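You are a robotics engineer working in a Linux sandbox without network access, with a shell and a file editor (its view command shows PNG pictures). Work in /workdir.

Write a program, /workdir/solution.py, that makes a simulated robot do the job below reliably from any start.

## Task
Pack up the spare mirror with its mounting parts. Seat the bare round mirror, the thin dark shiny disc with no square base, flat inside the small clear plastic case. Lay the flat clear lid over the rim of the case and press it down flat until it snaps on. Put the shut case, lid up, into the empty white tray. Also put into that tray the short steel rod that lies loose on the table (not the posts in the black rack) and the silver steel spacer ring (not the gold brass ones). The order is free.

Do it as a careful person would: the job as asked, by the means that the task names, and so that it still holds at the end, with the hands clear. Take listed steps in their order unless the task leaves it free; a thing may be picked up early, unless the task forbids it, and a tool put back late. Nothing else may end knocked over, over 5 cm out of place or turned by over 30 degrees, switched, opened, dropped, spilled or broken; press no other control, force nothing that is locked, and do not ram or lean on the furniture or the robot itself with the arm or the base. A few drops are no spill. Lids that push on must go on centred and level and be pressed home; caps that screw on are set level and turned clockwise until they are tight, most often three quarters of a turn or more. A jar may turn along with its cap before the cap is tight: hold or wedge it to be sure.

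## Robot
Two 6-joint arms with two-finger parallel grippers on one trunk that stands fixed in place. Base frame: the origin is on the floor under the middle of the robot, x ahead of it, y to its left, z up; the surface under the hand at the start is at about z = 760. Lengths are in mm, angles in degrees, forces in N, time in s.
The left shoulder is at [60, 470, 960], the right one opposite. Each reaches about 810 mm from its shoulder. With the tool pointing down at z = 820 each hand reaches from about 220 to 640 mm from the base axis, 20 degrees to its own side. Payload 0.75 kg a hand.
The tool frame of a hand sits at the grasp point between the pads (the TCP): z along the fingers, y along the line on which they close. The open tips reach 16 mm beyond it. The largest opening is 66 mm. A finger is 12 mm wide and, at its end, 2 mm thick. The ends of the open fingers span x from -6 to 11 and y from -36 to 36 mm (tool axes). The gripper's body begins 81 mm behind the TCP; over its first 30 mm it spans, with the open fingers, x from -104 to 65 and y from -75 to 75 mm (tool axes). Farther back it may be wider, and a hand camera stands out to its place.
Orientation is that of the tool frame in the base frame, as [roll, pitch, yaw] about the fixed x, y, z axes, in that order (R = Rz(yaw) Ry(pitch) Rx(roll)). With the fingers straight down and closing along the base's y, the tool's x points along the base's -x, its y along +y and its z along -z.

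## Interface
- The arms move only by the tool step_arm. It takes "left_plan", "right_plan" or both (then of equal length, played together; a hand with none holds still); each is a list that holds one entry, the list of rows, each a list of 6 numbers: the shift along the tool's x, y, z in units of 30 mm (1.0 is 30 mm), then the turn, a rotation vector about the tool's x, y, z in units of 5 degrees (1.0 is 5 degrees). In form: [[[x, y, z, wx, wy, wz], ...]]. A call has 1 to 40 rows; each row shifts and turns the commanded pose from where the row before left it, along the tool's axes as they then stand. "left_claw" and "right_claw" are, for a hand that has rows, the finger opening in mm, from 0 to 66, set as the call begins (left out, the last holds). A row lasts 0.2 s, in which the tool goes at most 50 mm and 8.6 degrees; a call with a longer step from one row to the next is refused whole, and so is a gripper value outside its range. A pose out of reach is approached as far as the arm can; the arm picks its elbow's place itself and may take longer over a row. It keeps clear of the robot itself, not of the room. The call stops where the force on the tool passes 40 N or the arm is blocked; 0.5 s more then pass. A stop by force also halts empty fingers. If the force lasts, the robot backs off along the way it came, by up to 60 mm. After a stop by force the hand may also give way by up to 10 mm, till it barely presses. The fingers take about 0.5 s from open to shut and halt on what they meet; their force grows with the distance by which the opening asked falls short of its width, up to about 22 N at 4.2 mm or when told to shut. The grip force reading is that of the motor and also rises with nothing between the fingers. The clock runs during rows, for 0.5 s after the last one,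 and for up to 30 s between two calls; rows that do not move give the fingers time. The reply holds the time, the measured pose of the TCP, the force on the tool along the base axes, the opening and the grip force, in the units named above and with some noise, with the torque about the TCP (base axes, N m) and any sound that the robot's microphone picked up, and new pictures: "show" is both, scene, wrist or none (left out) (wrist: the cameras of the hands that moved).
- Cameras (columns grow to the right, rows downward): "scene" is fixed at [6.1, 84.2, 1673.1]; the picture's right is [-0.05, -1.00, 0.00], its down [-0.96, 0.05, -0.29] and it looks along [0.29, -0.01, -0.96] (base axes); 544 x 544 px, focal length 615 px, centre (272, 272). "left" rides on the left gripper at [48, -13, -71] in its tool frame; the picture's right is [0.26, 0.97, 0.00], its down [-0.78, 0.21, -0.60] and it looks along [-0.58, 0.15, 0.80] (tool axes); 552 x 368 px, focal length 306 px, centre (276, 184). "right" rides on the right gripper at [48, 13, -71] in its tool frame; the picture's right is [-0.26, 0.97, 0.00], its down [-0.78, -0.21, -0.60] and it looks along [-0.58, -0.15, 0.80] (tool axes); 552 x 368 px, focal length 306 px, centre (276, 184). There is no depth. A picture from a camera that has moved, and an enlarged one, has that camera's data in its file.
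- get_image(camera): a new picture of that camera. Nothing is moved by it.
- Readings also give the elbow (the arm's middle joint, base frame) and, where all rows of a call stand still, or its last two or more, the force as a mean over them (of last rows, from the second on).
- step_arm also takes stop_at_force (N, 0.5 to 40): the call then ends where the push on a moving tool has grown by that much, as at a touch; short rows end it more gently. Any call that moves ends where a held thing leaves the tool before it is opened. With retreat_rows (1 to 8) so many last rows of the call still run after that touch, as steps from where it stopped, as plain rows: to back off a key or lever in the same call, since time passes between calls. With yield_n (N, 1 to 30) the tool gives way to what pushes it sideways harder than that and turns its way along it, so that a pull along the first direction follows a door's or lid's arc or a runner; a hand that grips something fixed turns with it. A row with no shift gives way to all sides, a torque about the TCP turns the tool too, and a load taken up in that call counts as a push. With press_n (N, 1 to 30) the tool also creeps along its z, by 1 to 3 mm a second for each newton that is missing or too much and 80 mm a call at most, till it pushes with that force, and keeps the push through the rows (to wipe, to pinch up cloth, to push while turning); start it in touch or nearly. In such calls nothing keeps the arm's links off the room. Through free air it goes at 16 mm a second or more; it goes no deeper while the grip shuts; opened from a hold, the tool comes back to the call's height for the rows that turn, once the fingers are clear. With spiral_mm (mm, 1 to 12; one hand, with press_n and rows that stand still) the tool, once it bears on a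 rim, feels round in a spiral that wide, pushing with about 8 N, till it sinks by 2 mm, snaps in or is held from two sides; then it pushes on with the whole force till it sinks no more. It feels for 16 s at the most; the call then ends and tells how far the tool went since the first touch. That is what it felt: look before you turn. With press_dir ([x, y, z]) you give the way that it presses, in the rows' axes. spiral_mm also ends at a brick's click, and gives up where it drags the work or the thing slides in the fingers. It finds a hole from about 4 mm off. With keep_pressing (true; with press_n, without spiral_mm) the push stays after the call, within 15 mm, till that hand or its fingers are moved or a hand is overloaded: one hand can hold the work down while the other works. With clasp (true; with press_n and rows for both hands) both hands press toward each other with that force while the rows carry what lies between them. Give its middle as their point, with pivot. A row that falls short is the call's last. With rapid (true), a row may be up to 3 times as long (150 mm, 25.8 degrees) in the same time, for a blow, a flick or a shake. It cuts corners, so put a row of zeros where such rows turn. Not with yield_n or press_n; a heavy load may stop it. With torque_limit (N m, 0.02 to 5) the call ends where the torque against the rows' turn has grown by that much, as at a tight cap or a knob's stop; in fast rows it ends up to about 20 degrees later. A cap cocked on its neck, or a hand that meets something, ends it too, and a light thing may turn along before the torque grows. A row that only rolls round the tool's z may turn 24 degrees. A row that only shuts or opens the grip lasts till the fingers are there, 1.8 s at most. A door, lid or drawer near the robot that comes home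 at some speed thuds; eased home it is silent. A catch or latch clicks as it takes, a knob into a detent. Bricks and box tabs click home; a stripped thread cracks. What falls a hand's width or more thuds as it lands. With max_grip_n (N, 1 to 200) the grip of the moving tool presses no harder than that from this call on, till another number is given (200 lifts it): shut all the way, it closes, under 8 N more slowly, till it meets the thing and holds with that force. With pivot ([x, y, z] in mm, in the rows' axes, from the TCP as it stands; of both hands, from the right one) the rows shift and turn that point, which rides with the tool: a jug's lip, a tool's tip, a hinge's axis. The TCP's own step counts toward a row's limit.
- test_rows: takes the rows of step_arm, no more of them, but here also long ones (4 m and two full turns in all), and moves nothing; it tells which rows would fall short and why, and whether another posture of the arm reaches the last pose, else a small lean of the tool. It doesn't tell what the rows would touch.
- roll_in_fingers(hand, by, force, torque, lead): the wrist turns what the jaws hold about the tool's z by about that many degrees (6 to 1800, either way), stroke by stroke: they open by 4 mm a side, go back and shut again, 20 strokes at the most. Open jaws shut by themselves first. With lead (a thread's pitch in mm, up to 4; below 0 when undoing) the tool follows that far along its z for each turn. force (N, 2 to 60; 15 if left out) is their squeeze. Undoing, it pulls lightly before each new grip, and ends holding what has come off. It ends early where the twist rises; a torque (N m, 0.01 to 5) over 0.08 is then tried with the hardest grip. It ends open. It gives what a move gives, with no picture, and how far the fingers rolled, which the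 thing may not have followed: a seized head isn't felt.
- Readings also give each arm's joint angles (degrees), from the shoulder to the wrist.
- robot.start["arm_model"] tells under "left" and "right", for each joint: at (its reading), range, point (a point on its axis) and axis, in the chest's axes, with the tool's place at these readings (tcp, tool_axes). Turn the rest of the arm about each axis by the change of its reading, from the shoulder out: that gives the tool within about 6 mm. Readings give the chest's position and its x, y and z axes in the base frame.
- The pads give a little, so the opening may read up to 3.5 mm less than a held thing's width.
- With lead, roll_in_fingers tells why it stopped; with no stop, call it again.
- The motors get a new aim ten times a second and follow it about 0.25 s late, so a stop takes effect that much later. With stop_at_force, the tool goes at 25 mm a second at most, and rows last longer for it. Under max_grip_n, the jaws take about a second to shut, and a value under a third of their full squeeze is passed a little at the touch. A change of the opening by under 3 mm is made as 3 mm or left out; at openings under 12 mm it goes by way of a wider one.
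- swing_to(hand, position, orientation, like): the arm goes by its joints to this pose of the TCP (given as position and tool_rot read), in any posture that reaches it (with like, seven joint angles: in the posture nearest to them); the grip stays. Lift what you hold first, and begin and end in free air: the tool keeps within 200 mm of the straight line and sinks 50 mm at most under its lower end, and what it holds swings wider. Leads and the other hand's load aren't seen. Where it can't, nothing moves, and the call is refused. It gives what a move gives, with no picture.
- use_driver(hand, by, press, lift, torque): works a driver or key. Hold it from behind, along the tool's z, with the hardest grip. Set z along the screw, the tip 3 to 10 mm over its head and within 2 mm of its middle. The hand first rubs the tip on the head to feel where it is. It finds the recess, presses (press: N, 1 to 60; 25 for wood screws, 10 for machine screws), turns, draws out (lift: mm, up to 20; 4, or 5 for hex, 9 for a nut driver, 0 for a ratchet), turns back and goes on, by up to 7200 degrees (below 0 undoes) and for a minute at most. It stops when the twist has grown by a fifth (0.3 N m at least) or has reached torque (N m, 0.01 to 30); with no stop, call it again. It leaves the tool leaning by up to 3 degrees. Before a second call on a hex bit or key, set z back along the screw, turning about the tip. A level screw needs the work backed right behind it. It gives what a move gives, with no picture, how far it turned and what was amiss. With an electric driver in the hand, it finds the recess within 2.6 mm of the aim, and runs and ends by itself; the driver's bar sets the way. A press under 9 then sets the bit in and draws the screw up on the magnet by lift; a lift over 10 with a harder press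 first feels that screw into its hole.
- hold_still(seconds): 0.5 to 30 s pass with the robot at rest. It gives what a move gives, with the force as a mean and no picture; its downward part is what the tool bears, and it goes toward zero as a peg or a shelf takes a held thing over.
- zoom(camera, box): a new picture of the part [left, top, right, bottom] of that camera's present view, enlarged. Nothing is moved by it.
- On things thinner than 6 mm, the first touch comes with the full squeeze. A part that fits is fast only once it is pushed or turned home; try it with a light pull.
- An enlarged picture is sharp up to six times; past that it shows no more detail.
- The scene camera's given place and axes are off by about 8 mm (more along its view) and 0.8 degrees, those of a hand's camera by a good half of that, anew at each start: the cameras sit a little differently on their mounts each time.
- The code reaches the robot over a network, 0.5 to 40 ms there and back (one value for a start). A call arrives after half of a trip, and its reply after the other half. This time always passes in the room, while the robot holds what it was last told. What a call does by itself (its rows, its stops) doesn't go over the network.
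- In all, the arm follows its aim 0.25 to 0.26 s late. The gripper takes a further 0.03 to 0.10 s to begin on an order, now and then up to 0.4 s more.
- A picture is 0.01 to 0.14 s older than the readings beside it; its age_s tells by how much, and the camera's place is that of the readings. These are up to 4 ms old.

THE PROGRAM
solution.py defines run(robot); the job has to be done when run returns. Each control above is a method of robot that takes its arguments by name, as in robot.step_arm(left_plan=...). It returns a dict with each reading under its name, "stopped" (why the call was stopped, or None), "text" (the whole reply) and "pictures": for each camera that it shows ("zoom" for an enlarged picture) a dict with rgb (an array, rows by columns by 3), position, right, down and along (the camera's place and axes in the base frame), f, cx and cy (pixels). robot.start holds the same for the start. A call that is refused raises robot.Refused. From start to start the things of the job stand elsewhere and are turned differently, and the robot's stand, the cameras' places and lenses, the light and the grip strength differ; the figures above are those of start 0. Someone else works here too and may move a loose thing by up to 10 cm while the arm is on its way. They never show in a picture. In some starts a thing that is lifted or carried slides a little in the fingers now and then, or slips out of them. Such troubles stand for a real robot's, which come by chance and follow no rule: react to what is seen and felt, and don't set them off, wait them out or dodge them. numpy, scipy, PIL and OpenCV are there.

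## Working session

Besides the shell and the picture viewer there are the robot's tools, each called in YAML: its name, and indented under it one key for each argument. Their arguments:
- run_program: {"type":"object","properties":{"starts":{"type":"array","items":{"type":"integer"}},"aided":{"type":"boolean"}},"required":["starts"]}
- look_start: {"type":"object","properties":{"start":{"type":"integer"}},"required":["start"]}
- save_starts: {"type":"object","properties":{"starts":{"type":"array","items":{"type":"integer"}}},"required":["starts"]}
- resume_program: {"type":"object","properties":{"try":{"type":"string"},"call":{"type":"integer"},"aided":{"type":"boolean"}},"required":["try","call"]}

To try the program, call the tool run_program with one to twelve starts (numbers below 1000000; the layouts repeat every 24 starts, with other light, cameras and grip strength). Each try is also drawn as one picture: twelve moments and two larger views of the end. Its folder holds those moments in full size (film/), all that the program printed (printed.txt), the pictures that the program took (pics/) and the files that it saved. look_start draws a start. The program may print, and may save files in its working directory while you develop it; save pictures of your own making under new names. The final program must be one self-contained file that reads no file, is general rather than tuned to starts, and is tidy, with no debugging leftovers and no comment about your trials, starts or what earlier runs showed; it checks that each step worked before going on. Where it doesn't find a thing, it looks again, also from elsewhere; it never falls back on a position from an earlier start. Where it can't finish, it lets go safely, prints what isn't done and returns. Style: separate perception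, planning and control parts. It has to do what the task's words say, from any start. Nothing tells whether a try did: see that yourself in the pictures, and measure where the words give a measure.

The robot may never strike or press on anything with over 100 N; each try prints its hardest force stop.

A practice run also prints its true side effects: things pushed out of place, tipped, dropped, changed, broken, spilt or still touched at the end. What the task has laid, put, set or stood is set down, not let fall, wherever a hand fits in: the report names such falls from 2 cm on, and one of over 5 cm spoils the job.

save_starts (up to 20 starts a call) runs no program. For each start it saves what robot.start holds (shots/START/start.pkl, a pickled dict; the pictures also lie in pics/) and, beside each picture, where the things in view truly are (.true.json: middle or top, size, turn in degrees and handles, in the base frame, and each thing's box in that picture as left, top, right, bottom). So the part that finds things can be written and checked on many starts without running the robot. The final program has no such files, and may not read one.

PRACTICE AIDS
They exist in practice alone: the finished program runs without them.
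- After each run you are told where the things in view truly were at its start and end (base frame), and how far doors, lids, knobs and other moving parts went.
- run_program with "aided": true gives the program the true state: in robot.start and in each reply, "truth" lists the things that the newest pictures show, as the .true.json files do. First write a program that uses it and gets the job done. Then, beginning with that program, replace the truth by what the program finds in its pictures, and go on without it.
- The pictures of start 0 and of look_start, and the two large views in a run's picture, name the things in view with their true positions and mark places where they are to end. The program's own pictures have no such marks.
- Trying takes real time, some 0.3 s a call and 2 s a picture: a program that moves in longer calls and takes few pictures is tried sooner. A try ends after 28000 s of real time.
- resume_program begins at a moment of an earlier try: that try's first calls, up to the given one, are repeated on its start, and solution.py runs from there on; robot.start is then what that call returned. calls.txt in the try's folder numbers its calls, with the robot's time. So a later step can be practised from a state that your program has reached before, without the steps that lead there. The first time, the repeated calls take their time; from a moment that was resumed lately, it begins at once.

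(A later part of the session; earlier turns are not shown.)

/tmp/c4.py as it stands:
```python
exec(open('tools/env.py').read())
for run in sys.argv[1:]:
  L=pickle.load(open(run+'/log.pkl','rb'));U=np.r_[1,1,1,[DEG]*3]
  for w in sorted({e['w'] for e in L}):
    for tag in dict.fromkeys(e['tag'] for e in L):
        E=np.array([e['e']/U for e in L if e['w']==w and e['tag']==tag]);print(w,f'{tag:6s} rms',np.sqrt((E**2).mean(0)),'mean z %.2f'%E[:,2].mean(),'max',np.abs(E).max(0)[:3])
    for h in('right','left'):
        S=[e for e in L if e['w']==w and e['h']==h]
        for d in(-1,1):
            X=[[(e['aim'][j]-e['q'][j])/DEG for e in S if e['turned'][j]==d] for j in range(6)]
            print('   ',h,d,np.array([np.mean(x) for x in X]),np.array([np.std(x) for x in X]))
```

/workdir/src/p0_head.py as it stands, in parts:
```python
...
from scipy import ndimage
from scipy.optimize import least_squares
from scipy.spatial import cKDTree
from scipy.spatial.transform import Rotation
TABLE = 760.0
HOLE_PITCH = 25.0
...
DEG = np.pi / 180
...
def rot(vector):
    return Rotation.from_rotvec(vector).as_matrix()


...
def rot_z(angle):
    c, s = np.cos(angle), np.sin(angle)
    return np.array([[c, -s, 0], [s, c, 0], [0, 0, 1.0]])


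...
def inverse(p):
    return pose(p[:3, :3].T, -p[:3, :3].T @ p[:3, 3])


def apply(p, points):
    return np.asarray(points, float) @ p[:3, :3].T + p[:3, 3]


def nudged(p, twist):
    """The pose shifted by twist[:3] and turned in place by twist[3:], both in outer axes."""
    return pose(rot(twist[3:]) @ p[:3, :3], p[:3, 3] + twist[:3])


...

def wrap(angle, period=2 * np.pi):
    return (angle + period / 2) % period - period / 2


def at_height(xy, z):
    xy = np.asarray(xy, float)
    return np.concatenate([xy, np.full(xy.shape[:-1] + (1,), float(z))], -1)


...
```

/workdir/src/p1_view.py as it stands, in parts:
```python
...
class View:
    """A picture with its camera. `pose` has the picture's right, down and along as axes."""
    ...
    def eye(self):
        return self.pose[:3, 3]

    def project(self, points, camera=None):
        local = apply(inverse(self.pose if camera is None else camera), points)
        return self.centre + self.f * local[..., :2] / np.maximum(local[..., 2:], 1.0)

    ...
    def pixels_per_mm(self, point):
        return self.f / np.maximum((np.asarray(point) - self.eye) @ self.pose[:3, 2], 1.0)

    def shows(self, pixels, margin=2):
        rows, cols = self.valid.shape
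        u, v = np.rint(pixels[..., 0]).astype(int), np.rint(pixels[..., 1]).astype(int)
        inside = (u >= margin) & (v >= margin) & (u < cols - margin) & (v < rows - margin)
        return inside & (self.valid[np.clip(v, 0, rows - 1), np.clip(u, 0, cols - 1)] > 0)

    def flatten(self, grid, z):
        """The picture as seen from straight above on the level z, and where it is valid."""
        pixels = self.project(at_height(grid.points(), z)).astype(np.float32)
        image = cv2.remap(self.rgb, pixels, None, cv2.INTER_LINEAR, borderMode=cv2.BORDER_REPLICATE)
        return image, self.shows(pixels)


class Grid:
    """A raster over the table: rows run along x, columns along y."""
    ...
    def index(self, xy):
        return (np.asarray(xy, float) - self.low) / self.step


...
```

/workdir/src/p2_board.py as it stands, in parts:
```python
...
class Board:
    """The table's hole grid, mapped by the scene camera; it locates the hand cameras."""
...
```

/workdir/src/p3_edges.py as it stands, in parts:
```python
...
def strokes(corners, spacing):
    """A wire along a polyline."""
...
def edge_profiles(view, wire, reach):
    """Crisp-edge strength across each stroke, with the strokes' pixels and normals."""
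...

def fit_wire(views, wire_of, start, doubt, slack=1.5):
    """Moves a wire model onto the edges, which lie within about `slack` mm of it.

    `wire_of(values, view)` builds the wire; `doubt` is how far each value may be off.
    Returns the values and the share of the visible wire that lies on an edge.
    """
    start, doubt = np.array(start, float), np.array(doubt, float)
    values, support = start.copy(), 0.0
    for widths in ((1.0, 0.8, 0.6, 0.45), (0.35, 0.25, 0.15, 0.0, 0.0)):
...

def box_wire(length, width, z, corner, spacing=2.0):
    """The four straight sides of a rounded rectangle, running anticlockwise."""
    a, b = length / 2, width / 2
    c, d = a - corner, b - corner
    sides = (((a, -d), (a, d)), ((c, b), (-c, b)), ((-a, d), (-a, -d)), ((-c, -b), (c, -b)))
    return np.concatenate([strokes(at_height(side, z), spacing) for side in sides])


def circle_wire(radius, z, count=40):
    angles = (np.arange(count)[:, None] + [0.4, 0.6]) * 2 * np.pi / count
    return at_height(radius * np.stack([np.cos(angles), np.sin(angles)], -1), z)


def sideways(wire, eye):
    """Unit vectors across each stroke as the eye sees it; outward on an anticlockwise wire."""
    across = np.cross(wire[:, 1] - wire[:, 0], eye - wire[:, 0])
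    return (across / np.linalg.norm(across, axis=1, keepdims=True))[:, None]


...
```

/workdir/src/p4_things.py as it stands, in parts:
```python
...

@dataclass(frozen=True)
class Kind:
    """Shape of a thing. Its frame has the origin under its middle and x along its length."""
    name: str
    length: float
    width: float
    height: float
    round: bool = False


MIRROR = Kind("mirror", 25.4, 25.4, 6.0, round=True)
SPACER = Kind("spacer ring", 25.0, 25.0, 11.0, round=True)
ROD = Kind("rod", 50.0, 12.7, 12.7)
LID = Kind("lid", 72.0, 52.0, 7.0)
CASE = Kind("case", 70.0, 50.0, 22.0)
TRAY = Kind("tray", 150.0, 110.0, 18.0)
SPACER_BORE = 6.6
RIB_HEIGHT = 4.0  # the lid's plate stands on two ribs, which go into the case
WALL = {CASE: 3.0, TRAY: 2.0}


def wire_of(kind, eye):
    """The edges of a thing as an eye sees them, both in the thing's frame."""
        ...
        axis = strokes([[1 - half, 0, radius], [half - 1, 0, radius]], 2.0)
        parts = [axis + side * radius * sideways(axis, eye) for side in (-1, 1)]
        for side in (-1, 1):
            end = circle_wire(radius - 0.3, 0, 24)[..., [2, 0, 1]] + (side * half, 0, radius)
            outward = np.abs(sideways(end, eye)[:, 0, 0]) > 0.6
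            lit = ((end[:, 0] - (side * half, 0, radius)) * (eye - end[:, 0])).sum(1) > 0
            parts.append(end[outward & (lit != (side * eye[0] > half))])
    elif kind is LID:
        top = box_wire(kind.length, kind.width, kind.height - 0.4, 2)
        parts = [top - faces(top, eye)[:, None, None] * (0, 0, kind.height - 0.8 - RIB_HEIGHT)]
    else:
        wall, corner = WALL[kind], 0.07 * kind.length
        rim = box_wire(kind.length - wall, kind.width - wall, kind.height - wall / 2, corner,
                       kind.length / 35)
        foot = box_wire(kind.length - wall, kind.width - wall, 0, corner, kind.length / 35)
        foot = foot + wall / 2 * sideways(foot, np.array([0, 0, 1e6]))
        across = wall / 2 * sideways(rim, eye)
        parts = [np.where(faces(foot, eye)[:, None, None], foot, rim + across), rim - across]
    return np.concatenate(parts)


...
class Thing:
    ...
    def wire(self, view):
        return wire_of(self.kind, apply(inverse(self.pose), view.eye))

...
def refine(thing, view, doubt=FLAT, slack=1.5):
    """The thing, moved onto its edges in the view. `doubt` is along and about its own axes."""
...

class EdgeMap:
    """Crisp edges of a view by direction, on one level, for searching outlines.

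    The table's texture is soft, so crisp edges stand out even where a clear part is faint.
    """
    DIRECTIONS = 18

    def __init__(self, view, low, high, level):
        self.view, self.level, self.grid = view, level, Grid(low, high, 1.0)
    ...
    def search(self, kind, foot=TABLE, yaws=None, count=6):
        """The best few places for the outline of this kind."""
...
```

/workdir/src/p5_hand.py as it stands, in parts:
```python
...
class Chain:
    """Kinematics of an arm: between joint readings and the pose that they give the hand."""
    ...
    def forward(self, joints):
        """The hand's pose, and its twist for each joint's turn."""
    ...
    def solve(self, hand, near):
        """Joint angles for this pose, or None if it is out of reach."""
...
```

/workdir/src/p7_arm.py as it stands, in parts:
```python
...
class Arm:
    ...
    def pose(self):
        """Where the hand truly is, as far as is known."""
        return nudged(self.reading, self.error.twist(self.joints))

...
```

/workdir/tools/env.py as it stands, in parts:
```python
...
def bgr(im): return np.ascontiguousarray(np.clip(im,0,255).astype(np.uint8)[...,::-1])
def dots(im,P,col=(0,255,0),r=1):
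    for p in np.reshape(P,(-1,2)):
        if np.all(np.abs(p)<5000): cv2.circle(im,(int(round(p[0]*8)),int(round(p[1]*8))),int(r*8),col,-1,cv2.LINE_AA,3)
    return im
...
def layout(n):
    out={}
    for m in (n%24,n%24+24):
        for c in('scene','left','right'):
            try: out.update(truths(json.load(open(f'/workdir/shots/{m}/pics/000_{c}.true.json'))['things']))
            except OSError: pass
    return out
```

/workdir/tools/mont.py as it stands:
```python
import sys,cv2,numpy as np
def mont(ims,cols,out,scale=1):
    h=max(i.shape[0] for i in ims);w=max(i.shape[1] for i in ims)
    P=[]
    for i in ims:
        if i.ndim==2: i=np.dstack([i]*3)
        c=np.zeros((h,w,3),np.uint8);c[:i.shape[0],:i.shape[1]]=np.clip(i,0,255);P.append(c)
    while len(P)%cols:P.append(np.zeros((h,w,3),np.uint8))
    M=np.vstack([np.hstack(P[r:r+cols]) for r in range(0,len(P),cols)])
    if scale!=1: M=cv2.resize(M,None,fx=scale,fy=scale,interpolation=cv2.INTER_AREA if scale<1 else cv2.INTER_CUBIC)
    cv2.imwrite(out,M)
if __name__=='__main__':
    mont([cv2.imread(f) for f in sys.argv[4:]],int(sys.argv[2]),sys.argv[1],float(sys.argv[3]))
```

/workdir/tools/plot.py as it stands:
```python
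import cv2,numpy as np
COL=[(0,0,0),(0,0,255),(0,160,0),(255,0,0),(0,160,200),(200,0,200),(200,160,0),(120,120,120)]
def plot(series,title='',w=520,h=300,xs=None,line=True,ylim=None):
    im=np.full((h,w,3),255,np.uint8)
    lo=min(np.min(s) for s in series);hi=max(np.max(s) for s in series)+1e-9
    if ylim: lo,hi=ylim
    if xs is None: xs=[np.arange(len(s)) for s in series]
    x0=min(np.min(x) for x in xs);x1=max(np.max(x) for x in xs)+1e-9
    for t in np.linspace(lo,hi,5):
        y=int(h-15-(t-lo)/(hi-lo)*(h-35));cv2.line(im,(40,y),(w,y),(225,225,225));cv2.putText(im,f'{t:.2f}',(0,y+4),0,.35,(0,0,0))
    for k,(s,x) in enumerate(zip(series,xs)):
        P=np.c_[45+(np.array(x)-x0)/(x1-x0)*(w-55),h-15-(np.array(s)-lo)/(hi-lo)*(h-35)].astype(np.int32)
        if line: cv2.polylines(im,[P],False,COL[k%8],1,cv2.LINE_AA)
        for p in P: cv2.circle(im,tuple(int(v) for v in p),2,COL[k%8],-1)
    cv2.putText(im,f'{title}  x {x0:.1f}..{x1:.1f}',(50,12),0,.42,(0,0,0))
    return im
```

```bash
cd /workdir; python3 /tmp/c4.py runs/011_start0
```

```text
0 hover  rms [1.29 1.53 2.93 0.5  0.34 0.26] mean z -0.56 max [1.98 3.07 5.26]
0 near   rms [1.46 1.82 1.3  0.36 0.23 0.19] mean z 0.23 max [3.19 4.09 2.37]
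0 down   rms [0.53 0.52 0.88 0.2  0.15 0.22] mean z -0.27 max [1.22 0.86 1.8 ]
0 fix    rms [0.84 0.81 2.09 0.24 0.2  0.18] mean z -1.09 max [1.49 2.52 5.08]
0 lift   rms [1.33 1.47 5.17 0.57 0.38 0.2 ] mean z -4.08 max [ 2.05  2.9  10.07]
    right -1 [-0.14 -1.04 -0.74 -0.23 -0.09 -0.13] [0.1  0.34 0.27 0.18 0.19 0.22]
    right 1 [ 0.09  1.11  0.06 -0.03  0.45  0.3 ] [0.05 0.14 0.21 0.17 0.3  0.09]
    left -1 [-0.05 -1.82 -0.31  0.49 -0.47 -0.45] [0.06 0.42 0.21 0.13 0.31 0.21]
    left 1 [ 0.19  0.24  0.64  0.77  0.03 -0.1 ] [0.08 0.26 0.33 0.13 0.15 0.19]
1 hover  rms [1.26 1.06 2.65 0.45 0.35 0.23] mean z 0.52 max [1.53 2.44 5.46]
1 near   rms [1.75 1.1  1.34 0.17 0.18 0.22] mean z -0.53 max [4.03 3.33 2.08]
1 down   rms [0.93 0.82 1.51 0.22 0.2  0.15] mean z -0.74 max [1.88 1.15 2.99]
1 fix    rms [0.9  0.94 1.18 0.2  0.22 0.18] mean z -0.63 max [2.23 3.13 3.29]
1 lift   rms [0.7  1.07 4.06 0.31 0.21 0.18] mean z -3.18 max [1.59 1.64 6.69]
    right -1 [-0.18 -0.91 -0.97 -0.34  0.14 -0.2 ] [0.08 0.3  0.26 0.14 0.18 0.25]
    right 1 [ 0.12  1.14 -0.33 -0.12  0.55  0.39] [0.08 0.11 0.2  0.18 0.25 0.17]
    left -1 [-0.11 -1.66 -0.41  0.44 -0.1  -0.52] [0.05 0.36 0.27 0.13 0.2  0.16]
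    left 1 [ 0.09  0.24  0.3   0.71  0.09 -0.02] [0.08 0.16 0.12 0.15 0.24 0.19]
2 hover  rms [1.52 1.23 2.07 0.4  0.29 0.26] mean z -0.07 max [3.13 2.18 3.42]
2 near   rms [1.92 1.12 0.98 0.25 0.24 0.24] mean z -0.47 max [4.35 2.63 2.78]
2 down   rms [0.88 1.06 1.75 0.2  0.17 0.17] mean z -1.45 max [1.71 2.08 3.38]
2 fix    rms [1.   1.   2.12 0.25 0.15 0.27] mean z -1.08 max [1.86 2.54 5.99]
2 lift   rms [0.93 1.41 5.15 0.56 0.32 0.27] mean z -3.72 max [ 1.7   2.66 11.17]
    right -1 [-0.14 -0.94 -1.17 -0.46  0.5  -0.16] [0.05 0.3  0.21 0.18 0.17 0.26]
    right 1 [ 0.11  1.29 -0.6  -0.17  0.64  0.35] [0.06 0.11 0.25 0.21 0.21 0.2 ]
    left -1 [-0.26 -1.72 -0.55  0.54 -0.21 -0.68] [0.07 0.47 0.27 0.16 0.27 0.18]
    left 1 [-0.07  0.33  0.38  0.77  0.16 -0.19] [0.11 0.17 0.23 0.16 0.24 0.24]
```

```bash
cd /workdir; cat > /tmp/c5.py <<'E'
exec(open('tools/env.py').read())
st=pickle.load(open('shots/0/start.pkl','rb'))
L=pickle.load(open('runs/011_start0/log.pkl','rb'))
for h in('right','left'):
  C=Chain(st,h)
  for w in (0,1,2):
    S=[e for e in L if e['h']==h and e['w']==w];A=[];b=[]
    for e in S:
        H,J=C.forward(e['q']);G=np.linalg.inv(J.T)[:3]
        lead=(e['aim']-e['q'])/DEG
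        A.append(np.hstack([G*lead,G]));b.append(e['force'])
    A=np.vstack(A);b=np.concatenate(b);x=np.linalg.solve(A.T@A+1e-10*np.eye(12),A.T@b)
    print(h,w,x[:6].round(),'Nmm/deg; bias',(-x[6:]/x[:6]),'res',np.std(A@x-b),np.std(b))
for e in L[:30]: print(e['tag'],e['force'],(e['aim']-e['q'])/DEG)
E
python3 /tmp/c5.py
```

```text
right 0 [  -2167.   -2071.   -3365. -116563.    1962.    -211.] Nmm/deg; bias [-30.18  -3.83  -2.88  -0.06   4.6  310.14] res 3.788779748944168 7.775648597455464
right 1 [  -872.  -2197.  -2141. -83257.   1792.   -163.] Nmm/deg; bias [  69.15  -20.69  -22.04   -0.72   26.3  -369.74] res 3.7306459436708757 6.783231412465724
right 2 [ -2029.  -2301.  -2331. -17488.   1257.    -26.] Nmm/deg; bias [-125.46    3.09    1.8     5.05   -4.09 9620.26] res 4.683996399902223 7.901470717921623
left 0 [  -701.  -1816.  -3529. 184363.   3033.    313.] Nmm/deg; bias [ -83.07  -20.48   -9.96    0.39   11.83 -186.35] res 4.526682902697939 9.224970474040207
left 1 [ -1615.  -2096.  -4160. -84962.   4568.   -187.] Nmm/deg; bias [-1.77 -9.43 -4.53  0.63  4.16 14.95] res 4.308469374149221 8.186544515918246
left 2 [-1082. -1395. -3131. 33344.  1665.  -319.] Nmm/deg; bias [-50.63  13.31   6.22  -0.14 -11.38 170.13] res 3.595825565991092 7.9634058102526355
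hover [-10.  -12.7   0.4] [ 0.09  1.05 -0.45 -0.04  0.2   0.12]
near [0.8 2.5 6.6] [-0.14  1.12  0.19 -0.08 -0.27 -0.15]
down [1.2 2.1 6.7] [ 0.02  1.2   0.09 -0.39 -0.11  0.04]
fix [-6.9 -8.3  2.4] [-0.01  1.09 -0.38 -0.29  0.17 -0.05]
fix [10.3 11.3 -4.7] [ 0.02 -0.99  0.14 -0.32  0.02  0.04]
lift [ 0.5 -0.6 -9.5] [ 0.05 -1.03 -0.69 -0.58  0.24  0.21]
hover [ -8.8 -19.7  -1.8] [ 0.15  0.94 -0.37  0.12 -0.07 -0.03]
near [ -9.  -17.6   1.2] [-0.28  1.18 -0.92  0.34  0.04 -0.51]
down [-10.1 -16.3   1.4] [-0.15  0.99 -0.58  0.06 -0.3  -0.28]
fix [ 8.7 18.1 -2. ] [-0.12 -1.15  0.46 -0.12 -0.37 -0.26]
fix [10.3 19.  -2.4] [-0.1  -1.03 -0.1   0.1   0.18 -0.2 ]
lift [ -0.1   0.1 -10.5] [-0.01 -1.36 -1.13  0.02  0.71  0.26]
hover [-3.6 -3.6  3.4] [-0.12  0.81 -0.31 -0.12 -0.08  0.28]
near [2.7 4.1 5.6] [-0.2   1.01  0.18 -0.23 -0.22 -0.43]
down [1.8 3.4 5.2] [-0.29  1.22 -0.35 -0.12  0.17 -0.58]
fix [-15.9 -16.3   0.5] [-0.22  1.05 -0.9  -0.23  0.52 -0.11]
fix [-2.7 -2.4 -7.6] [-0.18 -1.3  -0.69 -0.33  0.36  0.4 ]
lift [ 0.4  0.2 -8.1] [-0.13 -1.44 -1.11 -0.44  0.76  0.43]
hover [ 8.8 11.1 -2.6] [ 0.15 -0.66  0.18 -0.36 -0.1   0.01]
near [-6.  -9.6  3.9] [-0.01  1.37 -0.78 -0.25  0.1   0.29]
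down [-2.3 -0.4  6.1] [-0.18  1.11  0.08 -0.2  -0.07 -0.22]
fix [ 6.9 12.1 -4.7] [-0.1  -0.52 -0.01 -0.32  0.02  0.11]
fix [ -6.3 -10.1   0.4] [ 0.04  1.33 -0.76 -0.03  0.37  0.23]
lift [  0.6  -1.  -10. ] [ 0.07 -0.45 -1.02 -0.04  0.84  0.02]
hover [ -9.5 -18.9  -2.5] [ 0.09  1.26 -1.13  0.09  0.63  0.27]
near [-10.5 -16.5   1.9] [-0.09  0.94 -0.35 -0.1  -0.46  0.12]
down [0.2 0.3 5.4] [ 0.1   1.16 -0.22 -0.11  0.01  0.39]
fix [-1.2 -2.2  3.1] [ 0.1   1.11 -0.72 -0.08  0.78  0.38]
fix [-0.9 -2.2  2.1] [ 0.09  1.06 -0.73 -0.08  0.83  0.36]
lift [ 1.2 -0.5 -8.7] [ 0.09 -1.47 -0.89 -0.08  0.45  0.27]
```

```bash
cd /workdir; cat > /tmp/d1.py <<'E'
exec(open('tools/env.py').read())
def mk(d):
    v=View.__new__(View);v.__dict__.update(d);return v
D=pickle.load(open('/tmp/views.pkl','rb'));out=[]
for n in [3,5,7,12,13,15,21,22]:
    st,L=pickle.load(open(f'runs/008_start{n}/log.pkl','rb'))
    sv=View([e for e in L if e['tag']=='mosaic'][0]['pic']);B=Board([sv],Grid((150,-400),(600,560),0.75))
    T=layout(n);E=EdgeMap(sv,(190,-300),(560,480),TABLE+10);off=[]
    for k in (CASE,ROD,TRAY):
        c=refine(E.search(k,count=1)[0],sv);off.append(c.xy-T[k].xy)
    off=np.median(off,0)
    V=[('s','scene',sv,{})]+([(h,t,mk(v),TT) for h,t,v,TT in D[n][1]] if n in D else [])
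    cur={k.name:t.pose.copy() for k,t in T.items()}
    for h,tag,v,TT in V:
        cur.update(TT)
        out.append((n,h,tag,v.__dict__,{k:nudged(p,np.r_[off,0,0,0,0]) for k,p in cur.items()}))
pickle.dump(out,open('/tmp/set1.pkl','wb'));print(len(out))
E
python3 /tmp/d1.py; python3 - <<'E'
s=open('/workdir/src/p4_things.py').read()
s=s.replace('''        foot = box_wire(kind.length - wall, kind.width - wall, 0, corner, kind.length / 35)
        foot = foot + wall / 2 * sideways(foot, np.array([0, 0, 1e6]))
        across = wall / 2 * sideways(rim, eye)
''','''        foot = box_wire(kind.length - wall, kind.width - wall, 1.0, corner, kind.length / 35)
        foot = foot + (wall / 2 - TAPER[kind]) * sideways(foot, np.array([0, 0, 1e6]))
        across = 1.1 * sideways(rim, eye)
''').replace("kind.height - wall / 2, corner,","kind.height - 0.7, corner,").replace("WALL = {CASE: 3.0, TRAY: 2.0}\n","WALL = {CASE: 3.0, TRAY: 2.0}\nTAPER = {CASE: 0.3, TRAY: 3.0}  # how far the foot stands back from the rim\n")
s=s.replace('LID = Kind("lid", 72.0, 52.0, 7.0)','LID = Kind("lid", 72.0, 52.0, 6.5)').replace("kind.height - 0.4, 2)","kind.height - 0.2, 2)").replace("kind.height - 0.8 - RIB_HEIGHT","kind.height - 0.2 - RIB_HEIGHT")
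open('/workdir/src/p4_things.py','w').write(s)
E
cat > /tmp/d2.py <<'E'
exec(open('tools/env.py').read())
def mk(d):
    v=View.__new__(View);v.__dict__.update(d);return v
S=pickle.load(open('/tmp/set1.pkl','rb'));R=[]
def feats(t,v):
    w=apply(t.pose,t.wire(v));_,_,off,s,shown=edge_profiles(v,w,6)
    on=s[:,np.abs(off)<=1].max(1)[shown]
    bg=np.median(ndimage.maximum_filter1d(s,5,axis=1)[shown][:,np.abs(off)>3]) if shown.any() else 0
    return shown.mean(),(np.percentile(on,20) if len(on) else 0),(np.median(on) if len(on) else 0),bg
t0=time.time()
for i,(n,h,tag,v,T) in enumerate(S):
    v=mk(v)
    if h=='s': lo,hi=(190,-300),(560,480)
    else:
        H=v.eye[2]-TABLE;a=v.pose[:2,2]/np.linalg.norm(v.pose[:2,2]);m=v.eye[:2]+a*H*0.5;lo,hi=m-H*.7,m+H*.7
    E=EdgeMap(v,lo,hi,TABLE+10)
    for k in [TRAY,CASE,LID,ROD,SPACER,MIRROR]:
        for c in E.search(k,count=4):
            r=refine(refine(c,v,slack=2.5),v,slack=1.0)
            d={kk:np.linalg.norm(r.xy-p[:2,3]) for kk,p in T.items()};near=min(d,key=d.get)
            R.append((i,n,h,tag,k.name,d[k.name],near,d[near],c.support,r.support,*feats(r,v),r.pose))
pickle.dump(R,open('/tmp/cands.pkl','wb'));print(time.time()-t0)
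E
python3 /tmp/d2.py
```

```text
78
77.6976318359375
```

```bash
cd /workdir; cat > /tmp/d3.py <<'E'
exec(open('tools/env.py').read())
R=pickle.load(open('/tmp/cands.pkl','rb'));ims=[]
for k in [TRAY,CASE,LID,ROD,SPACER,MIRROR]:
    A=[r for r in R if r[4]==k.name and r[10]>0.5]
    G=[[r for r in A if r[5]>=4 and r[7]>=12],[r for r in A if r[5]<4 and r[2]=='s'],[r for r in A if r[5]<4 and r[2]!='s'],[r for r in A if r[5]>=4 and r[7]<12]]
    G=[g or A[:1] for g in G]
    ims.append(plot([[r[9] for r in g] for g in G],k.name+' refine vs search; black false, red scene, green hand, blue other thing',xs=[[r[8] for r in g] for g in G],line=False,w=560,h=280))
    ims.append(plot([[np.log10(r[11]+.001) for r in g] for g in G],k.name+' log p20 vs search',xs=[[r[8] for r in g] for g in G],line=False,w=560,h=280))
    ims.append(plot([[np.log10(r[11]+.001) for r in g] for g in G],k.name+' log p20 vs log bg',xs=[[np.log10(r[13]+.001) for r in g] for g in G],line=False,w=560,h=280))
mont(ims,3,'v/a.png')
E
python3 /tmp/d3.py
```

```text
(no output)
```

View /workdir/v/a.png

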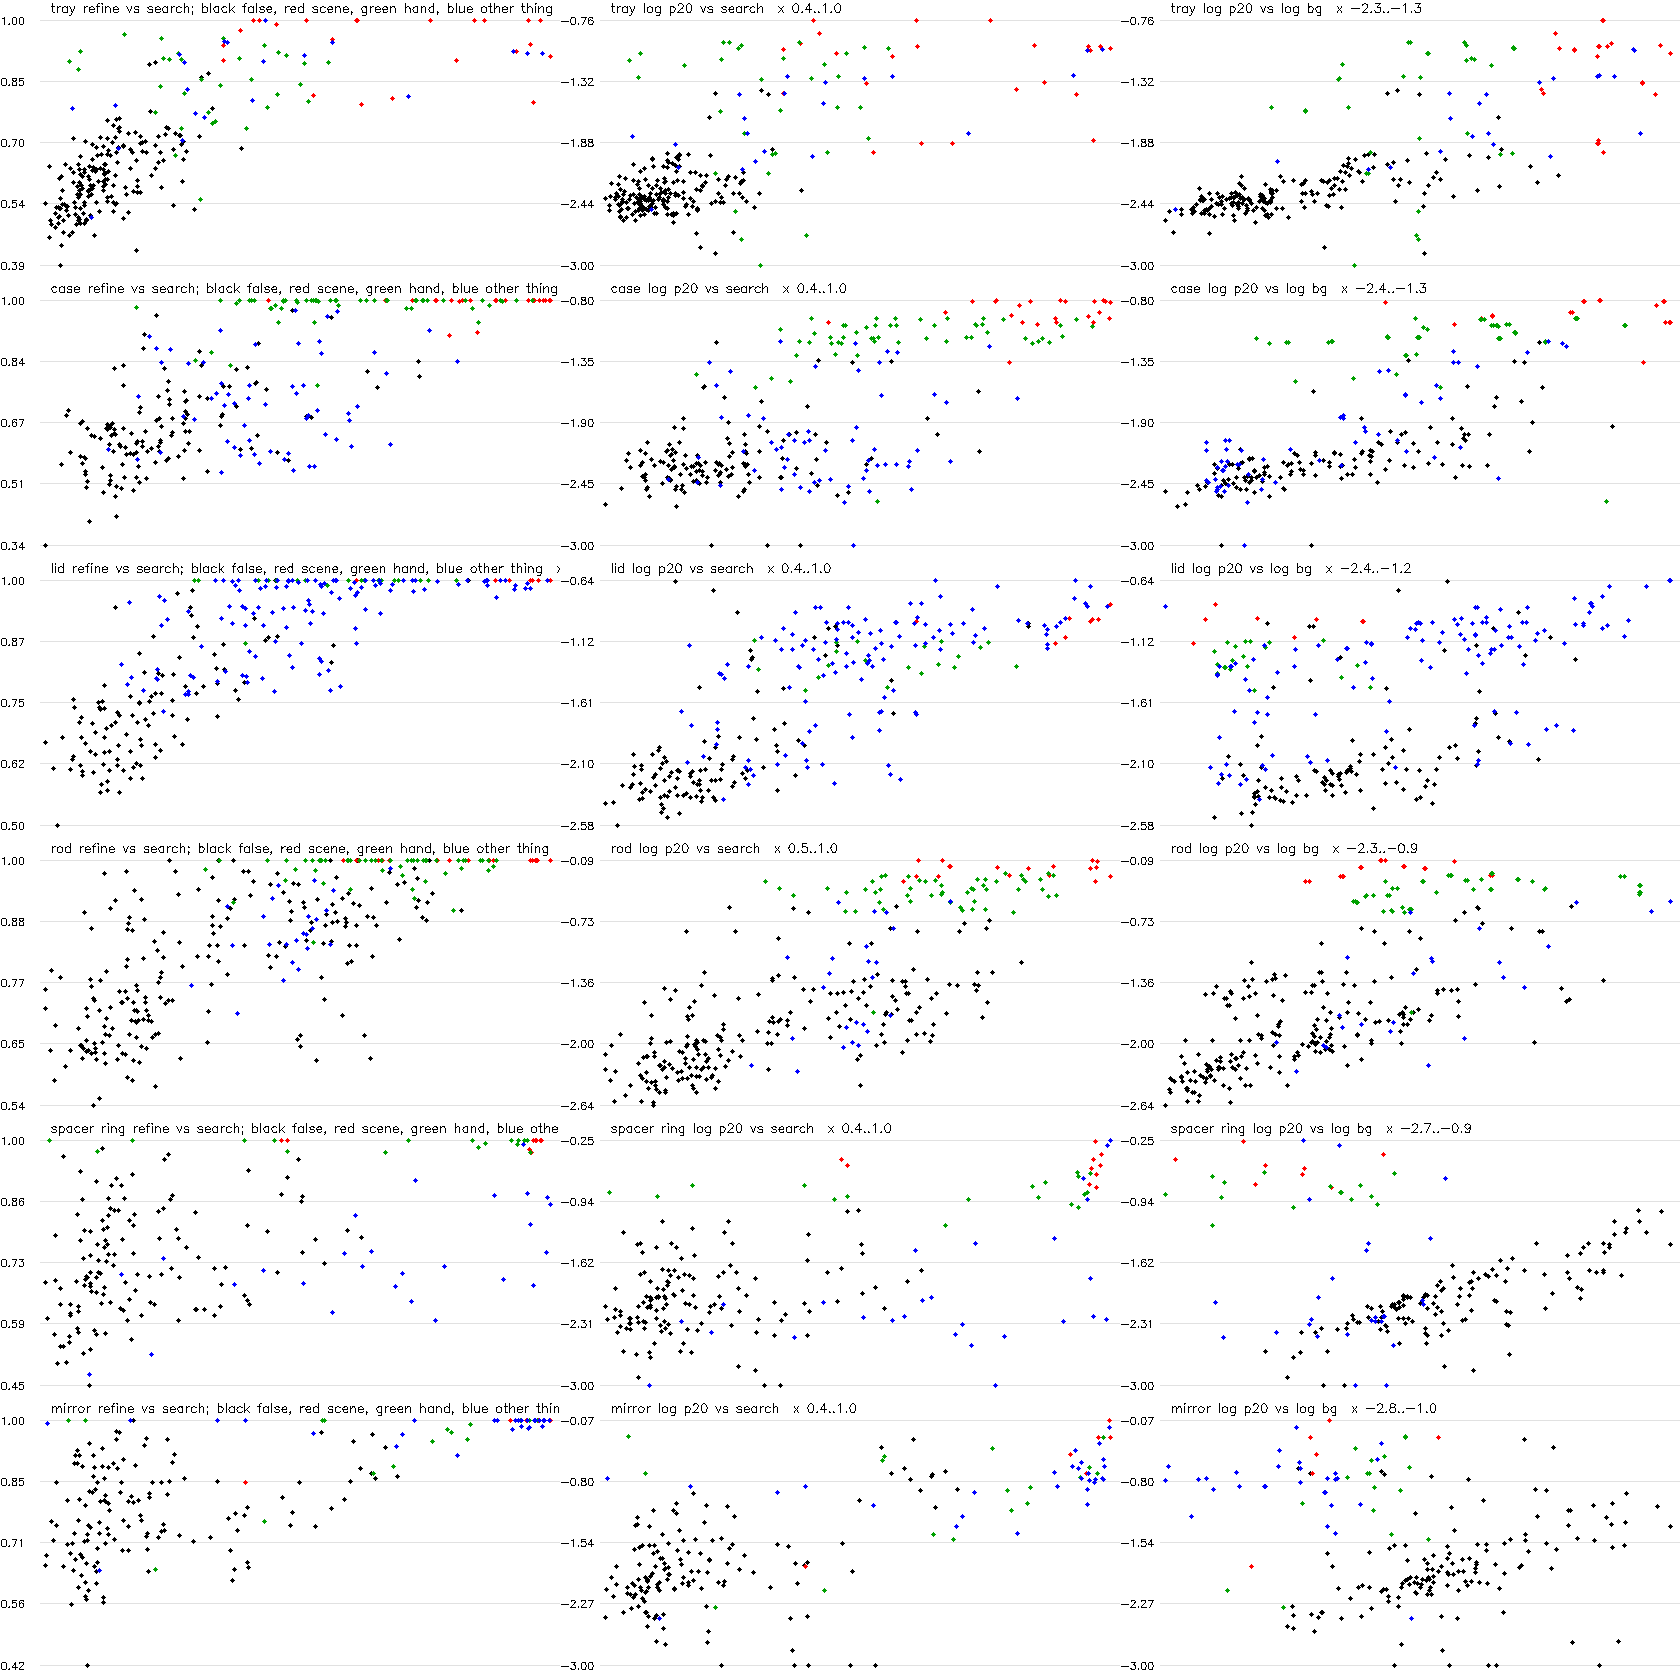

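```bash
cd /workdir; python3 - <<'E'
s=open('src/p3_edges.py').read()
a=s.index("def fit_wire(");b=s.index("def box_wire(")
s=s[:a]+'''def fit_wire(view, wire_of, doubt, slack):
    """Moves a wire model onto the edges, which lie within about `slack` mm of it.

    `wire_of(values)` builds the wire; the values start at zero and may be off by `doubt`.
    """
    values = np.zeros(len(doubt))
    for widths in ((1.0, 0.8, 0.6, 0.45), (0.35, 0.25, 0.15, 0.0, 0.0)):
        base, wire = values, wire_of(values)
        span = min(slack * float(view.pixels_per_mm(wire.mean((0, 1)))), 20)
        middle, normal, offsets, strength, shown = edge_profiles(
            view, wire, np.ceil(2 * span * widths[0]))
        jac = np.column_stack([
            ((view.project(wire_of(base + d)).mean(1) - middle) * normal).sum(1) / d.sum()
            for d in np.diag(doubt * 1e-3)])[shown]
        peaks = strength >= ndimage.maximum_filter1d(strength, 3, axis=1)
        power = (ndimage.maximum_filter1d(peaks, 3, axis=1) * strength ** 2
                 / (0.2 * ndimage.maximum_filter1d(strength, 5, axis=1) ** 1.5 + 0.015 ** 2))[shown]
        for width in widths:
            sigma = max(width * span, 0.9)
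            pull = power * np.exp(-0.5 * ((offsets - (jac @ (values - base))[:, None]) / sigma) ** 2)
            total = pull.sum(1) + 1e-9
            weight = total / (total + 0.7) / sigma ** 2
            values = base + np.linalg.solve(
                np.diag(doubt ** -2) + jac.T @ (jac * weight[:, None]),
                jac.T @ (weight * (pull @ offsets) / total) - base / doubt ** 2)
    return values


def wire_support(view, wire, contrast):
    """The share of the visible wire that lies on edges of this contrast, and the visible share."""
    _, _, offsets, strength, shown = edge_profiles(view, wire, 1)
    hits = np.minimum(strength[shown][:, np.abs(offsets) <= 1].max(1) / contrast, 1)
    return hits.sum() / max(len(hits), 12), shown.mean()


'''+s[b:]
open('src/p3_edges.py','w').write(s)

s=open('src/p4_things.py').read()
a=s.index("@dataclass(frozen=True)\nclass Kind");b=s.index("SPACER_BORE =")
s=s[:a]+'''@dataclass(frozen=True)
class Kind:
    """Shape of a thing. Its frame has the origin under its middle and x along its length."""
    name: str
    length: float
    width: float
    height: float
    contrast: float  # how strong its edges are at least
    round: bool = False


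MIRROR = Kind("mirror", 25.4, 25.4, 6.0, 0.06, round=True)
SPACER = Kind("spacer ring", 25.0, 25.0, 11.0, 0.08, round=True)
ROD = Kind("rod", 50.0, 12.7, 12.7, 0.2)
LID = Kind("lid", 72.0, 52.0, 6.5, 0.035)
CASE = Kind("case", 70.0, 50.0, 22.0, 0.05)
TRAY = Kind("tray", 150.0, 110.0, 18.0, 0.04)
KINDS = (TRAY, CASE, LID, ROD, SPACER, MIRROR)
FLOOR = {TRAY: 1.5, CASE: 4.0}  # height of a container's floor
'''+s[b:]
a=s.index("@dataclass\nclass Thing");b=s.index("class EdgeMap")
s=s[:a]+'''@dataclass(frozen=True, eq=False)
class Thing:
    kind: Kind
    pose: np.ndarray
    support: float = 1.0  # share of its visible edges that were seen
    shown: float = 1.0  # share of its edges that were in view

    @property
    def xy(self):
        return self.pose[:2, 3]

    @property
    def foot(self):
        return self.pose[2, 3]

    @property
    def yaw(self):
        return heading(self.pose)

    def wire(self, view):
        return wire_of(self.kind, apply(inverse(self.pose), view.eye))

    def hull(self, view, margin=0.0):
        """The pixels of its outline, widened by this many mm."""
        kind = self.kind
        if kind.round:
            ring = circle_wire(kind.width / 2 + margin, 0, 24).mean(1)
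        else:
            ring = box_wire(kind.length + 2 * margin, kind.width + 2 * margin, 0, 0.5).mean(1)
        pixels = view.project(apply(self.pose, np.vstack([ring, ring + (0, 0, kind.height)])))
        return cv2.convexHull(pixels.astype(np.float32))[:, 0]

    def distance(self, xy):
        """How far places lie outside its footprint; negative inside."""
        local = np.abs((np.asarray(xy) - self.xy) @ rot_z(self.yaw)[:2, :2])
        if self.kind.round:
            return np.linalg.norm(local, axis=-1) - self.kind.width / 2
        over = local - (self.kind.length / 2, self.kind.width / 2)
        return np.linalg.norm(np.maximum(over, 0), axis=-1) + np.minimum(over.max(-1), 0)


def lying(kind, xy, yaw, foot=TABLE):
    return Thing(kind, pose(rot_z(yaw), [xy[0], xy[1], foot]))


def footprint(kind, step=4.0):
    """Points all over the underside of a thing, in its frame."""
    xs, ys = (np.linspace(-size / 2, size / 2, int(size / step) + 2) for size in (kind.length, kind.width))
    points = at_height(np.stack(np.meshgrid(xs, ys), -1).reshape(-1, 2), 0)
    if kind.round:
        points /= np.maximum(np.linalg.norm(points, axis=1, keepdims=True) / (kind.width / 2), 1)
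    return points


FLAT = (2.0, 2.0, 0.05, 1e-4, 1e-4, 3 * DEG)  # doubt of a thing that lies on a known level


def refine(thing, view, doubt=FLAT, slacks=(2.5, 1.0)):
    """The thing, moved onto its edges in the view. `doubt` is along and about its own axes."""
    doubt = np.array(doubt)
    if thing.kind.round:
        doubt[5] = 1e-4
    for slack in slacks:
        wire, start = thing.wire(view), thing.pose

        def placed(values):
            return start @ pose(rot(values[3:]), values[:3])

        end = placed(fit_wire(view, lambda values: apply(placed(values), wire), doubt, slack))
        thing = Thing(thing.kind, end, *wire_support(view, apply(end, wire), thing.kind.contrast))
    return thing


'''+s[b:]
s+='''

def colours_at(view, pixels):
    pixels = np.reshape(pixels, (-1, 2))
    pixels = np.rint(pixels[view.shows(pixels)]).astype(int)
    return view.rgb[pixels[:, 1], pixels[:, 0]]


def colours_around(thing, view, margins):
    rings = [thing.hull(view, margin) for margin in margins]
    rings = [at_height(np.vstack([ring, ring[:1]]), 0) for ring in rings]
    return colours_at(view, np.vstack([strokes(ring, 2.0)[:, 0, :2] for ring in rings]))


def bore_contrast(thing, view):
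    """How clearly the middle of a round thing's top differs from the rest, all the way round."""
    def tones(radii):
        rings = [apply(thing.pose, circle_wire(r, thing.kind.height, 16).mean(1)) for r in radii]
        pixels = view.project(np.array(rings)).astype(np.float32)
        return cv2.remap(view.tone, pixels, None, cv2.INTER_LINEAR, borderMode=cv2.BORDER_REPLICATE).mean(2)

    face = np.median(tones((5.0, 6.0, 7.0)), 0)
    return float(np.percentile(np.abs(tones((1.2, 2.2)) - face).max(0), 30))


def looks_right(thing, view):
    """Rules out look-alikes: parts on a base or in a rack, brass rings, a ring for a mirror."""
    if thing.kind in (TRAY, CASE, LID):
        return True
    close, wide = colours_around(thing, view, (2.5, 4, 6)), colours_around(thing, view, (15, 25, 35))
    own = colours_at(view, view.project(apply(thing.pose, footprint(thing.kind) * 0.8
                                              + (0, 0, thing.kind.height))))
    if min(len(close), len(wide), len(own)) < 10:
        return False
    table = np.percentile(wide, 70, axis=0) + 10

    def golden(colours):
        relative = (colours + 10) / table
        return relative[:, 2] < 0.68 * relative[:, :2].mean(1)

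    if np.mean(golden(close) | (close.mean(1) < 0.4 * table.mean())) > 0.4:
        return False
    if thing.kind is ROD:
        return golden(own).mean() < 0.5
    if thing.kind is SPACER:
        return golden(own).mean() < 0.5 and bore_contrast(thing, view) > 0.1
    as_ring = refine(Thing(SPACER, thing.pose), view)
    return max(bore_contrast(thing, view), bore_contrast(as_ring, view)) < 0.1


def level_for(kind, xy, others):
    """The height on which a thing rests here."""
    level = TABLE
    for other in others:
        if other.kind in FLOOR and other.kind.width > kind.width and other.distance(xy) < -4:
            level = max(level, other.foot + FLOOR[other.kind])
    return level


def fits_among(thing, others):
    """False if the thing would take up the place of another."""
    for other in others:
        if other.kind in (TRAY, CASE, LID) and other.kind.width > thing.kind.width + 5:
            continue
        if other.distance(thing.xy) < 0.3 * thing.kind.width and thing.kind.width < other.kind.width + 5:
            return False
    return True


def find(kind, edges, others, least=0.85, yaws=None, near=None, count=6):
    """The best match for this kind in the edge map, or None."""
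    matches = []
    for guess in edges.search(kind, TABLE if near is None else near.foot, yaws, count):
        if not fits_among(guess, others):
            continue
        guess = replace(guess, pose=lying(kind, guess.xy, guess.yaw, level_for(kind, guess.xy, others)).pose)
        thing = refine(guess, edges.view)
        enough = thing.shown > (0.5 if near is None else 0.2)
        if thing.support > least and enough and looks_right(thing, edges.view):
            matches.append((thing.support + 0.5 * guess.support, thing))
    return max(matches, key=lambda match: match[0])[1] if matches else None


def find_again(thing, view, others):
    """The thing in a hand view: where it was, else anywhere around there, else None."""
    kind = thing.kind
    same = refine(thing, view)
    least = 0.62 if kind in (MIRROR, TRAY) else 0.82
    if (same.support > least + 0.1 and same.shown > 0.2 and np.linalg.norm(same.xy - thing.xy) < 4
            and looks_right(same, view)):
        return same
    for reach, yaws, least in ((12, thing.yaw + DEG * np.arange(-8, 9, 2), least), (120, None, 0.88)):
        half = reach + 0.6 * kind.length
        edges = EdgeMap(view, thing.xy - half, thing.xy + half, thing.foot + kind.height)
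        found = find(kind, edges, others, least, yaws, thing if yaws is not None else None, 10)
        if found is not None and np.linalg.norm(found.xy - thing.xy) < 1.5 * reach:
            return found
    return None


def find_clutter(board, things, grid):
    """Holes of the table that something other than these things hides."""
    nodes = np.array(list(board.holes))
    low = nodes.min(0) - 3
    hidden = np.ones(nodes.max(0) - low + 4, bool)
    hidden[tuple((nodes - low).T)] = False
    places = board.origin + (np.moveaxis(np.indices(hidden.shape), 0, -1) + low) @ board.axes.T
    front = np.percentile([hole[0] for hole in board.holes.values()], 2)
    inside = np.all((grid.index(places) > 12) & (grid.index(places) < np.subtract(grid.shape, 12)), -1)
    hidden &= inside & (places[..., 0] > front + HOLE_PITCH / 2)
    for thing in things:
        hidden &= thing.distance(places) > 10 + 0.6 * thing.kind.height
    return places[hidden & (ndimage.uniform_filter(hidden * 9.0, 3) > 2.5)], front - HOLE_PITCH / 2
'''
open('src/p4_things.py','w').write(s)
s=open('src/p0_head.py').read()
s=s.replace("def wrap(",'''def heading(p):
    return np.arctan2(p[..., 1, 0], p[..., 0, 0])


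def raised(p, height):
    return nudged(p, np.array([0, 0, height, 0, 0, 0.0]))


def wrap(''').replace("from scipy.optimize import least_squares\n","")
open('src/p0_head.py','w').write(s)
E
cat > /tmp/d4.py <<'E'
exec(open('tools/env.py').read())
def mk(d):
    v=View.__new__(View);v.__dict__.update(d);return v
S=pickle.load(open('/tmp/set1.pkl','rb'));ims=[];K={k.name:k for k in KINDS};rng=np.random.default_rng(0)
for i,(n,h,tag,v,T) in enumerate(S):
    v=mk(v);t0=time.time();s=f'{n} {h[0]} {tag[:10]:10s}'
    if h=='s':
        G=Grid((150,-400),(600,560),0.75);B=Board([v],G);E=EdgeMap(v,(190,-300),(560,480),TABLE+10);F=[]
        for k in KINDS:
            t=find(k,E,F,0.85,count=12)
            s+=f' | {k.name[:4]} '+('--' if t is None else f'{np.linalg.norm(t.xy-T[k.name][:2,3]):.0f} {t.support:.2f}'+(f' b{bore_contrast(t,v):.2f}' if k.round else ''))
            if t: F.append(t)
        cl,front=find_clutter(B,F,G);g=Grid((150,-400),(600,560),1.2);im=bgr(v.flatten(g,TABLE)[0]);dots(im,g.index(cl)[:,::-1],(0,0,255),3);cv2.line(im,(0,int(g.index((front,0))[0])),(900,int(g.index((front,0))[0])),(0,255,0));ims.append(im)
    else:
        for nm,p in T.items():
            k=K[nm];t=Thing(k,p)
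            if np.linalg.norm(t.xy-v.eye[:2])>90 or v.shows(v.project(apply(p,t.wire(v)).mean(1))).mean()<0.3: continue
            f=find_again(t,v,[Thing(K[m],q) for m,q in T.items() if m!=nm])
            s+=f' | {k.name[:4]} '+('--' if f is None else f'{np.linalg.norm(f.xy-t.xy):.1f} {f.support:.2f} {f.shown:.2f}'+(f' b{bore_contrast(f,v):.2f}' if k.round else ''))
    print(s,f'{time.time()-t0:.1f}s')
mont(ims,2,'v/a.png')
E
python3 /tmp/d4.py
```

```text
3 s scene      | tray 0 0.91 | case 4 1.00 | lid 6 1.00 | rod 2 1.00 | spac 2 0.99 b0.85 | mirr -- 4.1s
3 l first      | spac 2.5 0.90 1.00 b0.62 0.1s
3 l steel post | rod 2.4 0.98 0.77 0.0s
3 l steel post | rod 1.5 0.96 0.91 0.3s
3 l steel spac | spac 2.2 0.96 1.00 b1.29 0.0s
3 l steel spac | spac 2.4 0.97 1.00 b1.61 0.0s
3 l drying tra | tray 7.5 0.78 0.58 0.3s
3 l drying tra | tray 3.0 0.81 0.54 0.0s
3 r first      0.0s
3 r round mirr | mirr 4.5 0.86 1.00 b0.00 0.1s
3 r round mirr | mirr 4.7 0.84 1.00 b0.00 0.2s
3 r clear opti | case 3.9 0.94 0.93 0.0s
3 r clear opti | case 3.9 0.99 0.94 0.0s
3 r optics cas | lid 6.2 0.94 1.00 0.2s
3 r optics cas | lid 6.1 0.89 1.00 0.2s
5 s scene      | tray 2 1.00 | case 0 1.00 | lid 0 1.00 | rod 0 1.00 | spac 0 1.00 b0.85 | mirr 0 1.00 b0.01 3.9s
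5 l first      | rod 0.1 0.99 1.00 0.0s
5 l steel post | rod 0.4 0.99 1.00 0.0s
5 l steel post | rod 0.2 0.99 1.00 0.0s
5 l steel spac | spac 0.2 0.97 1.00 b1.35 0.0s
5 l steel spac | spac 0.2 1.00 1.00 b2.11 0.0s
5 l drying tra | tray 0.5 0.79 0.61 0.0s
5 l drying tra | tray 0.6 0.90 0.54 0.0s
5 r first      | mirr 0.1 0.72 1.00 b0.00 | lid 0.6 1.00 1.00 0.1s
5 r round mirr | mirr -- 0.4s
5 r round mirr | mirr 0.8 0.95 1.00 b0.00 0.0s
5 r clear opti | case 0.3 1.00 0.98 0.0s
5 r clear opti | case 0.4 0.98 0.96 0.0s
5 r optics cas | lid 0.6 1.00 0.74 0.0s
5 r optics cas | lid 0.6 0.99 0.89 0.0s
7 s scene      | tray 1 1.00 | case 0 1.00 | lid 0 1.00 | rod 0 1.00 | spac 0 0.98 b0.20 | mirr 0 1.00 b0.03 3.4s
7 l first      0.0s
7 l drying tra | tray 0.7 0.74 0.65 0.0s
7 l drying tra | tray 1.0 0.74 0.55 0.0s
7 r first      | mirr 0.5 1.00 0.76 b0.06 0.0s
7 r round mirr | mirr -- 0.4s
7 r round mirr | mirr 0.2 0.96 1.00 b0.06 0.0s
7 r clear opti | case 0.3 1.00 0.77 0.0s
7 r clear opti | case 0.1 1.00 0.88 | spac 0.4 1.00 0.31 b0.25 0.0s
7 r optics cas | lid 0.2 1.00 0.72 0.0s
7 r optics cas | lid 0.3 1.00 0.83 0.0s
7 r steel post | rod 0.3 1.00 1.00 0.0s
7 r steel post | rod 0.2 1.00 1.00 0.0s
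7 r steel spac | spac 0.4 0.98 1.00 b0.67 0.0s
7 r steel spac | spac 0.5 1.00 1.00 b1.30 0.0s
12 s scene      | tray 2 0.87 | case 1 1.00 | lid 2 1.00 | rod 0 1.00 | spac 0 1.00 b1.09 | mirr -- 3.4s
13 s scene      | tray 2 1.00 | case 2 1.00 | lid 3 1.00 | rod 0 1.00 | spac 2 0.98 b0.57 | mirr 1 1.00 b0.01 3.3s
15 s scene      | tray 4 0.91 | case 2 1.00 | lid 2 1.00 | rod 0 1.00 | spac 1 1.00 b0.88 | mirr -- 3.4s
15 l first      | spac -- 0.3s
15 l steel post | rod 0.6 1.00 1.00 0.0s
15 l steel post | rod 0.5 1.00 1.00 0.0s
15 l steel spac | mirr -- | spac 0.5 1.00 1.00 b1.56 0.4s
15 l steel spac | mirr 1.0 1.00 1.00 b0.08 | spac 0.4 1.00 1.00 b1.77 0.0s
15 l drying tra | tray 1.9 0.91 0.56 0.0s
15 l drying tra | tray 1.7 0.81 0.51 0.0s
15 r first      | mirr -- | case 2.1 0.99 0.40 0.3s
15 r round mirr | mirr 0.8 0.82 1.00 b0.01 | case 1.9 1.00 0.42 | spac 0.7 1.00 0.50 b1.30 0.1s
15 r round mirr | mirr 1.0 0.86 1.00 b0.01 | spac 0.4 0.98 0.57 b1.85 0.0s
15 r clear opti | case 2.1 0.99 0.84 0.0s
15 r clear opti | case 2.0 0.98 0.97 0.0s
15 r optics cas | lid 2.0 0.97 0.82 0.0s
15 r optics cas | lid 2.0 0.94 0.97 0.0s
21 s scene      | tray -- | case 0 1.00 | lid 1 1.00 | rod 0 1.00 | spac 1 1.00 b0.87 | mirr 0 1.00 b0.00 3.4s
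21 l first      | tray 1.3 0.96 0.90 0.0s
21 l round mirr | mirr -- 0.4s
21 l round mirr | mirr 0.8 1.00 1.00 b0.01 0.2s
21 l drying tra | tray 0.2 0.81 0.59 0.0s
21 l drying tra | tray 0.1 0.94 0.53 0.0s
21 r first      | case 0.1 1.00 0.67 0.0s
21 r clear opti | case 0.1 1.00 0.75 0.0s
21 r clear opti | case 0.4 0.97 0.76 0.0s
21 r optics cas | lid 0.4 1.00 0.81 0.0s
21 r optics cas | lid 0.3 1.00 1.00 0.0s
21 r steel post | rod 0.1 1.00 1.00 0.0s
21 r steel post | rod 0.1 1.00 1.00 0.0s
21 r steel spac | spac 0.3 1.00 1.00 b1.01 0.0s
21 r steel spac | spac 0.4 0.99 1.00 b0.95 0.0s
22 s scene      | tray 4 0.92 | case 3 1.00 | lid 3 1.00 | rod 1 1.00 | spac 2 1.00 b2.09 | mirr -- 3.3s
```

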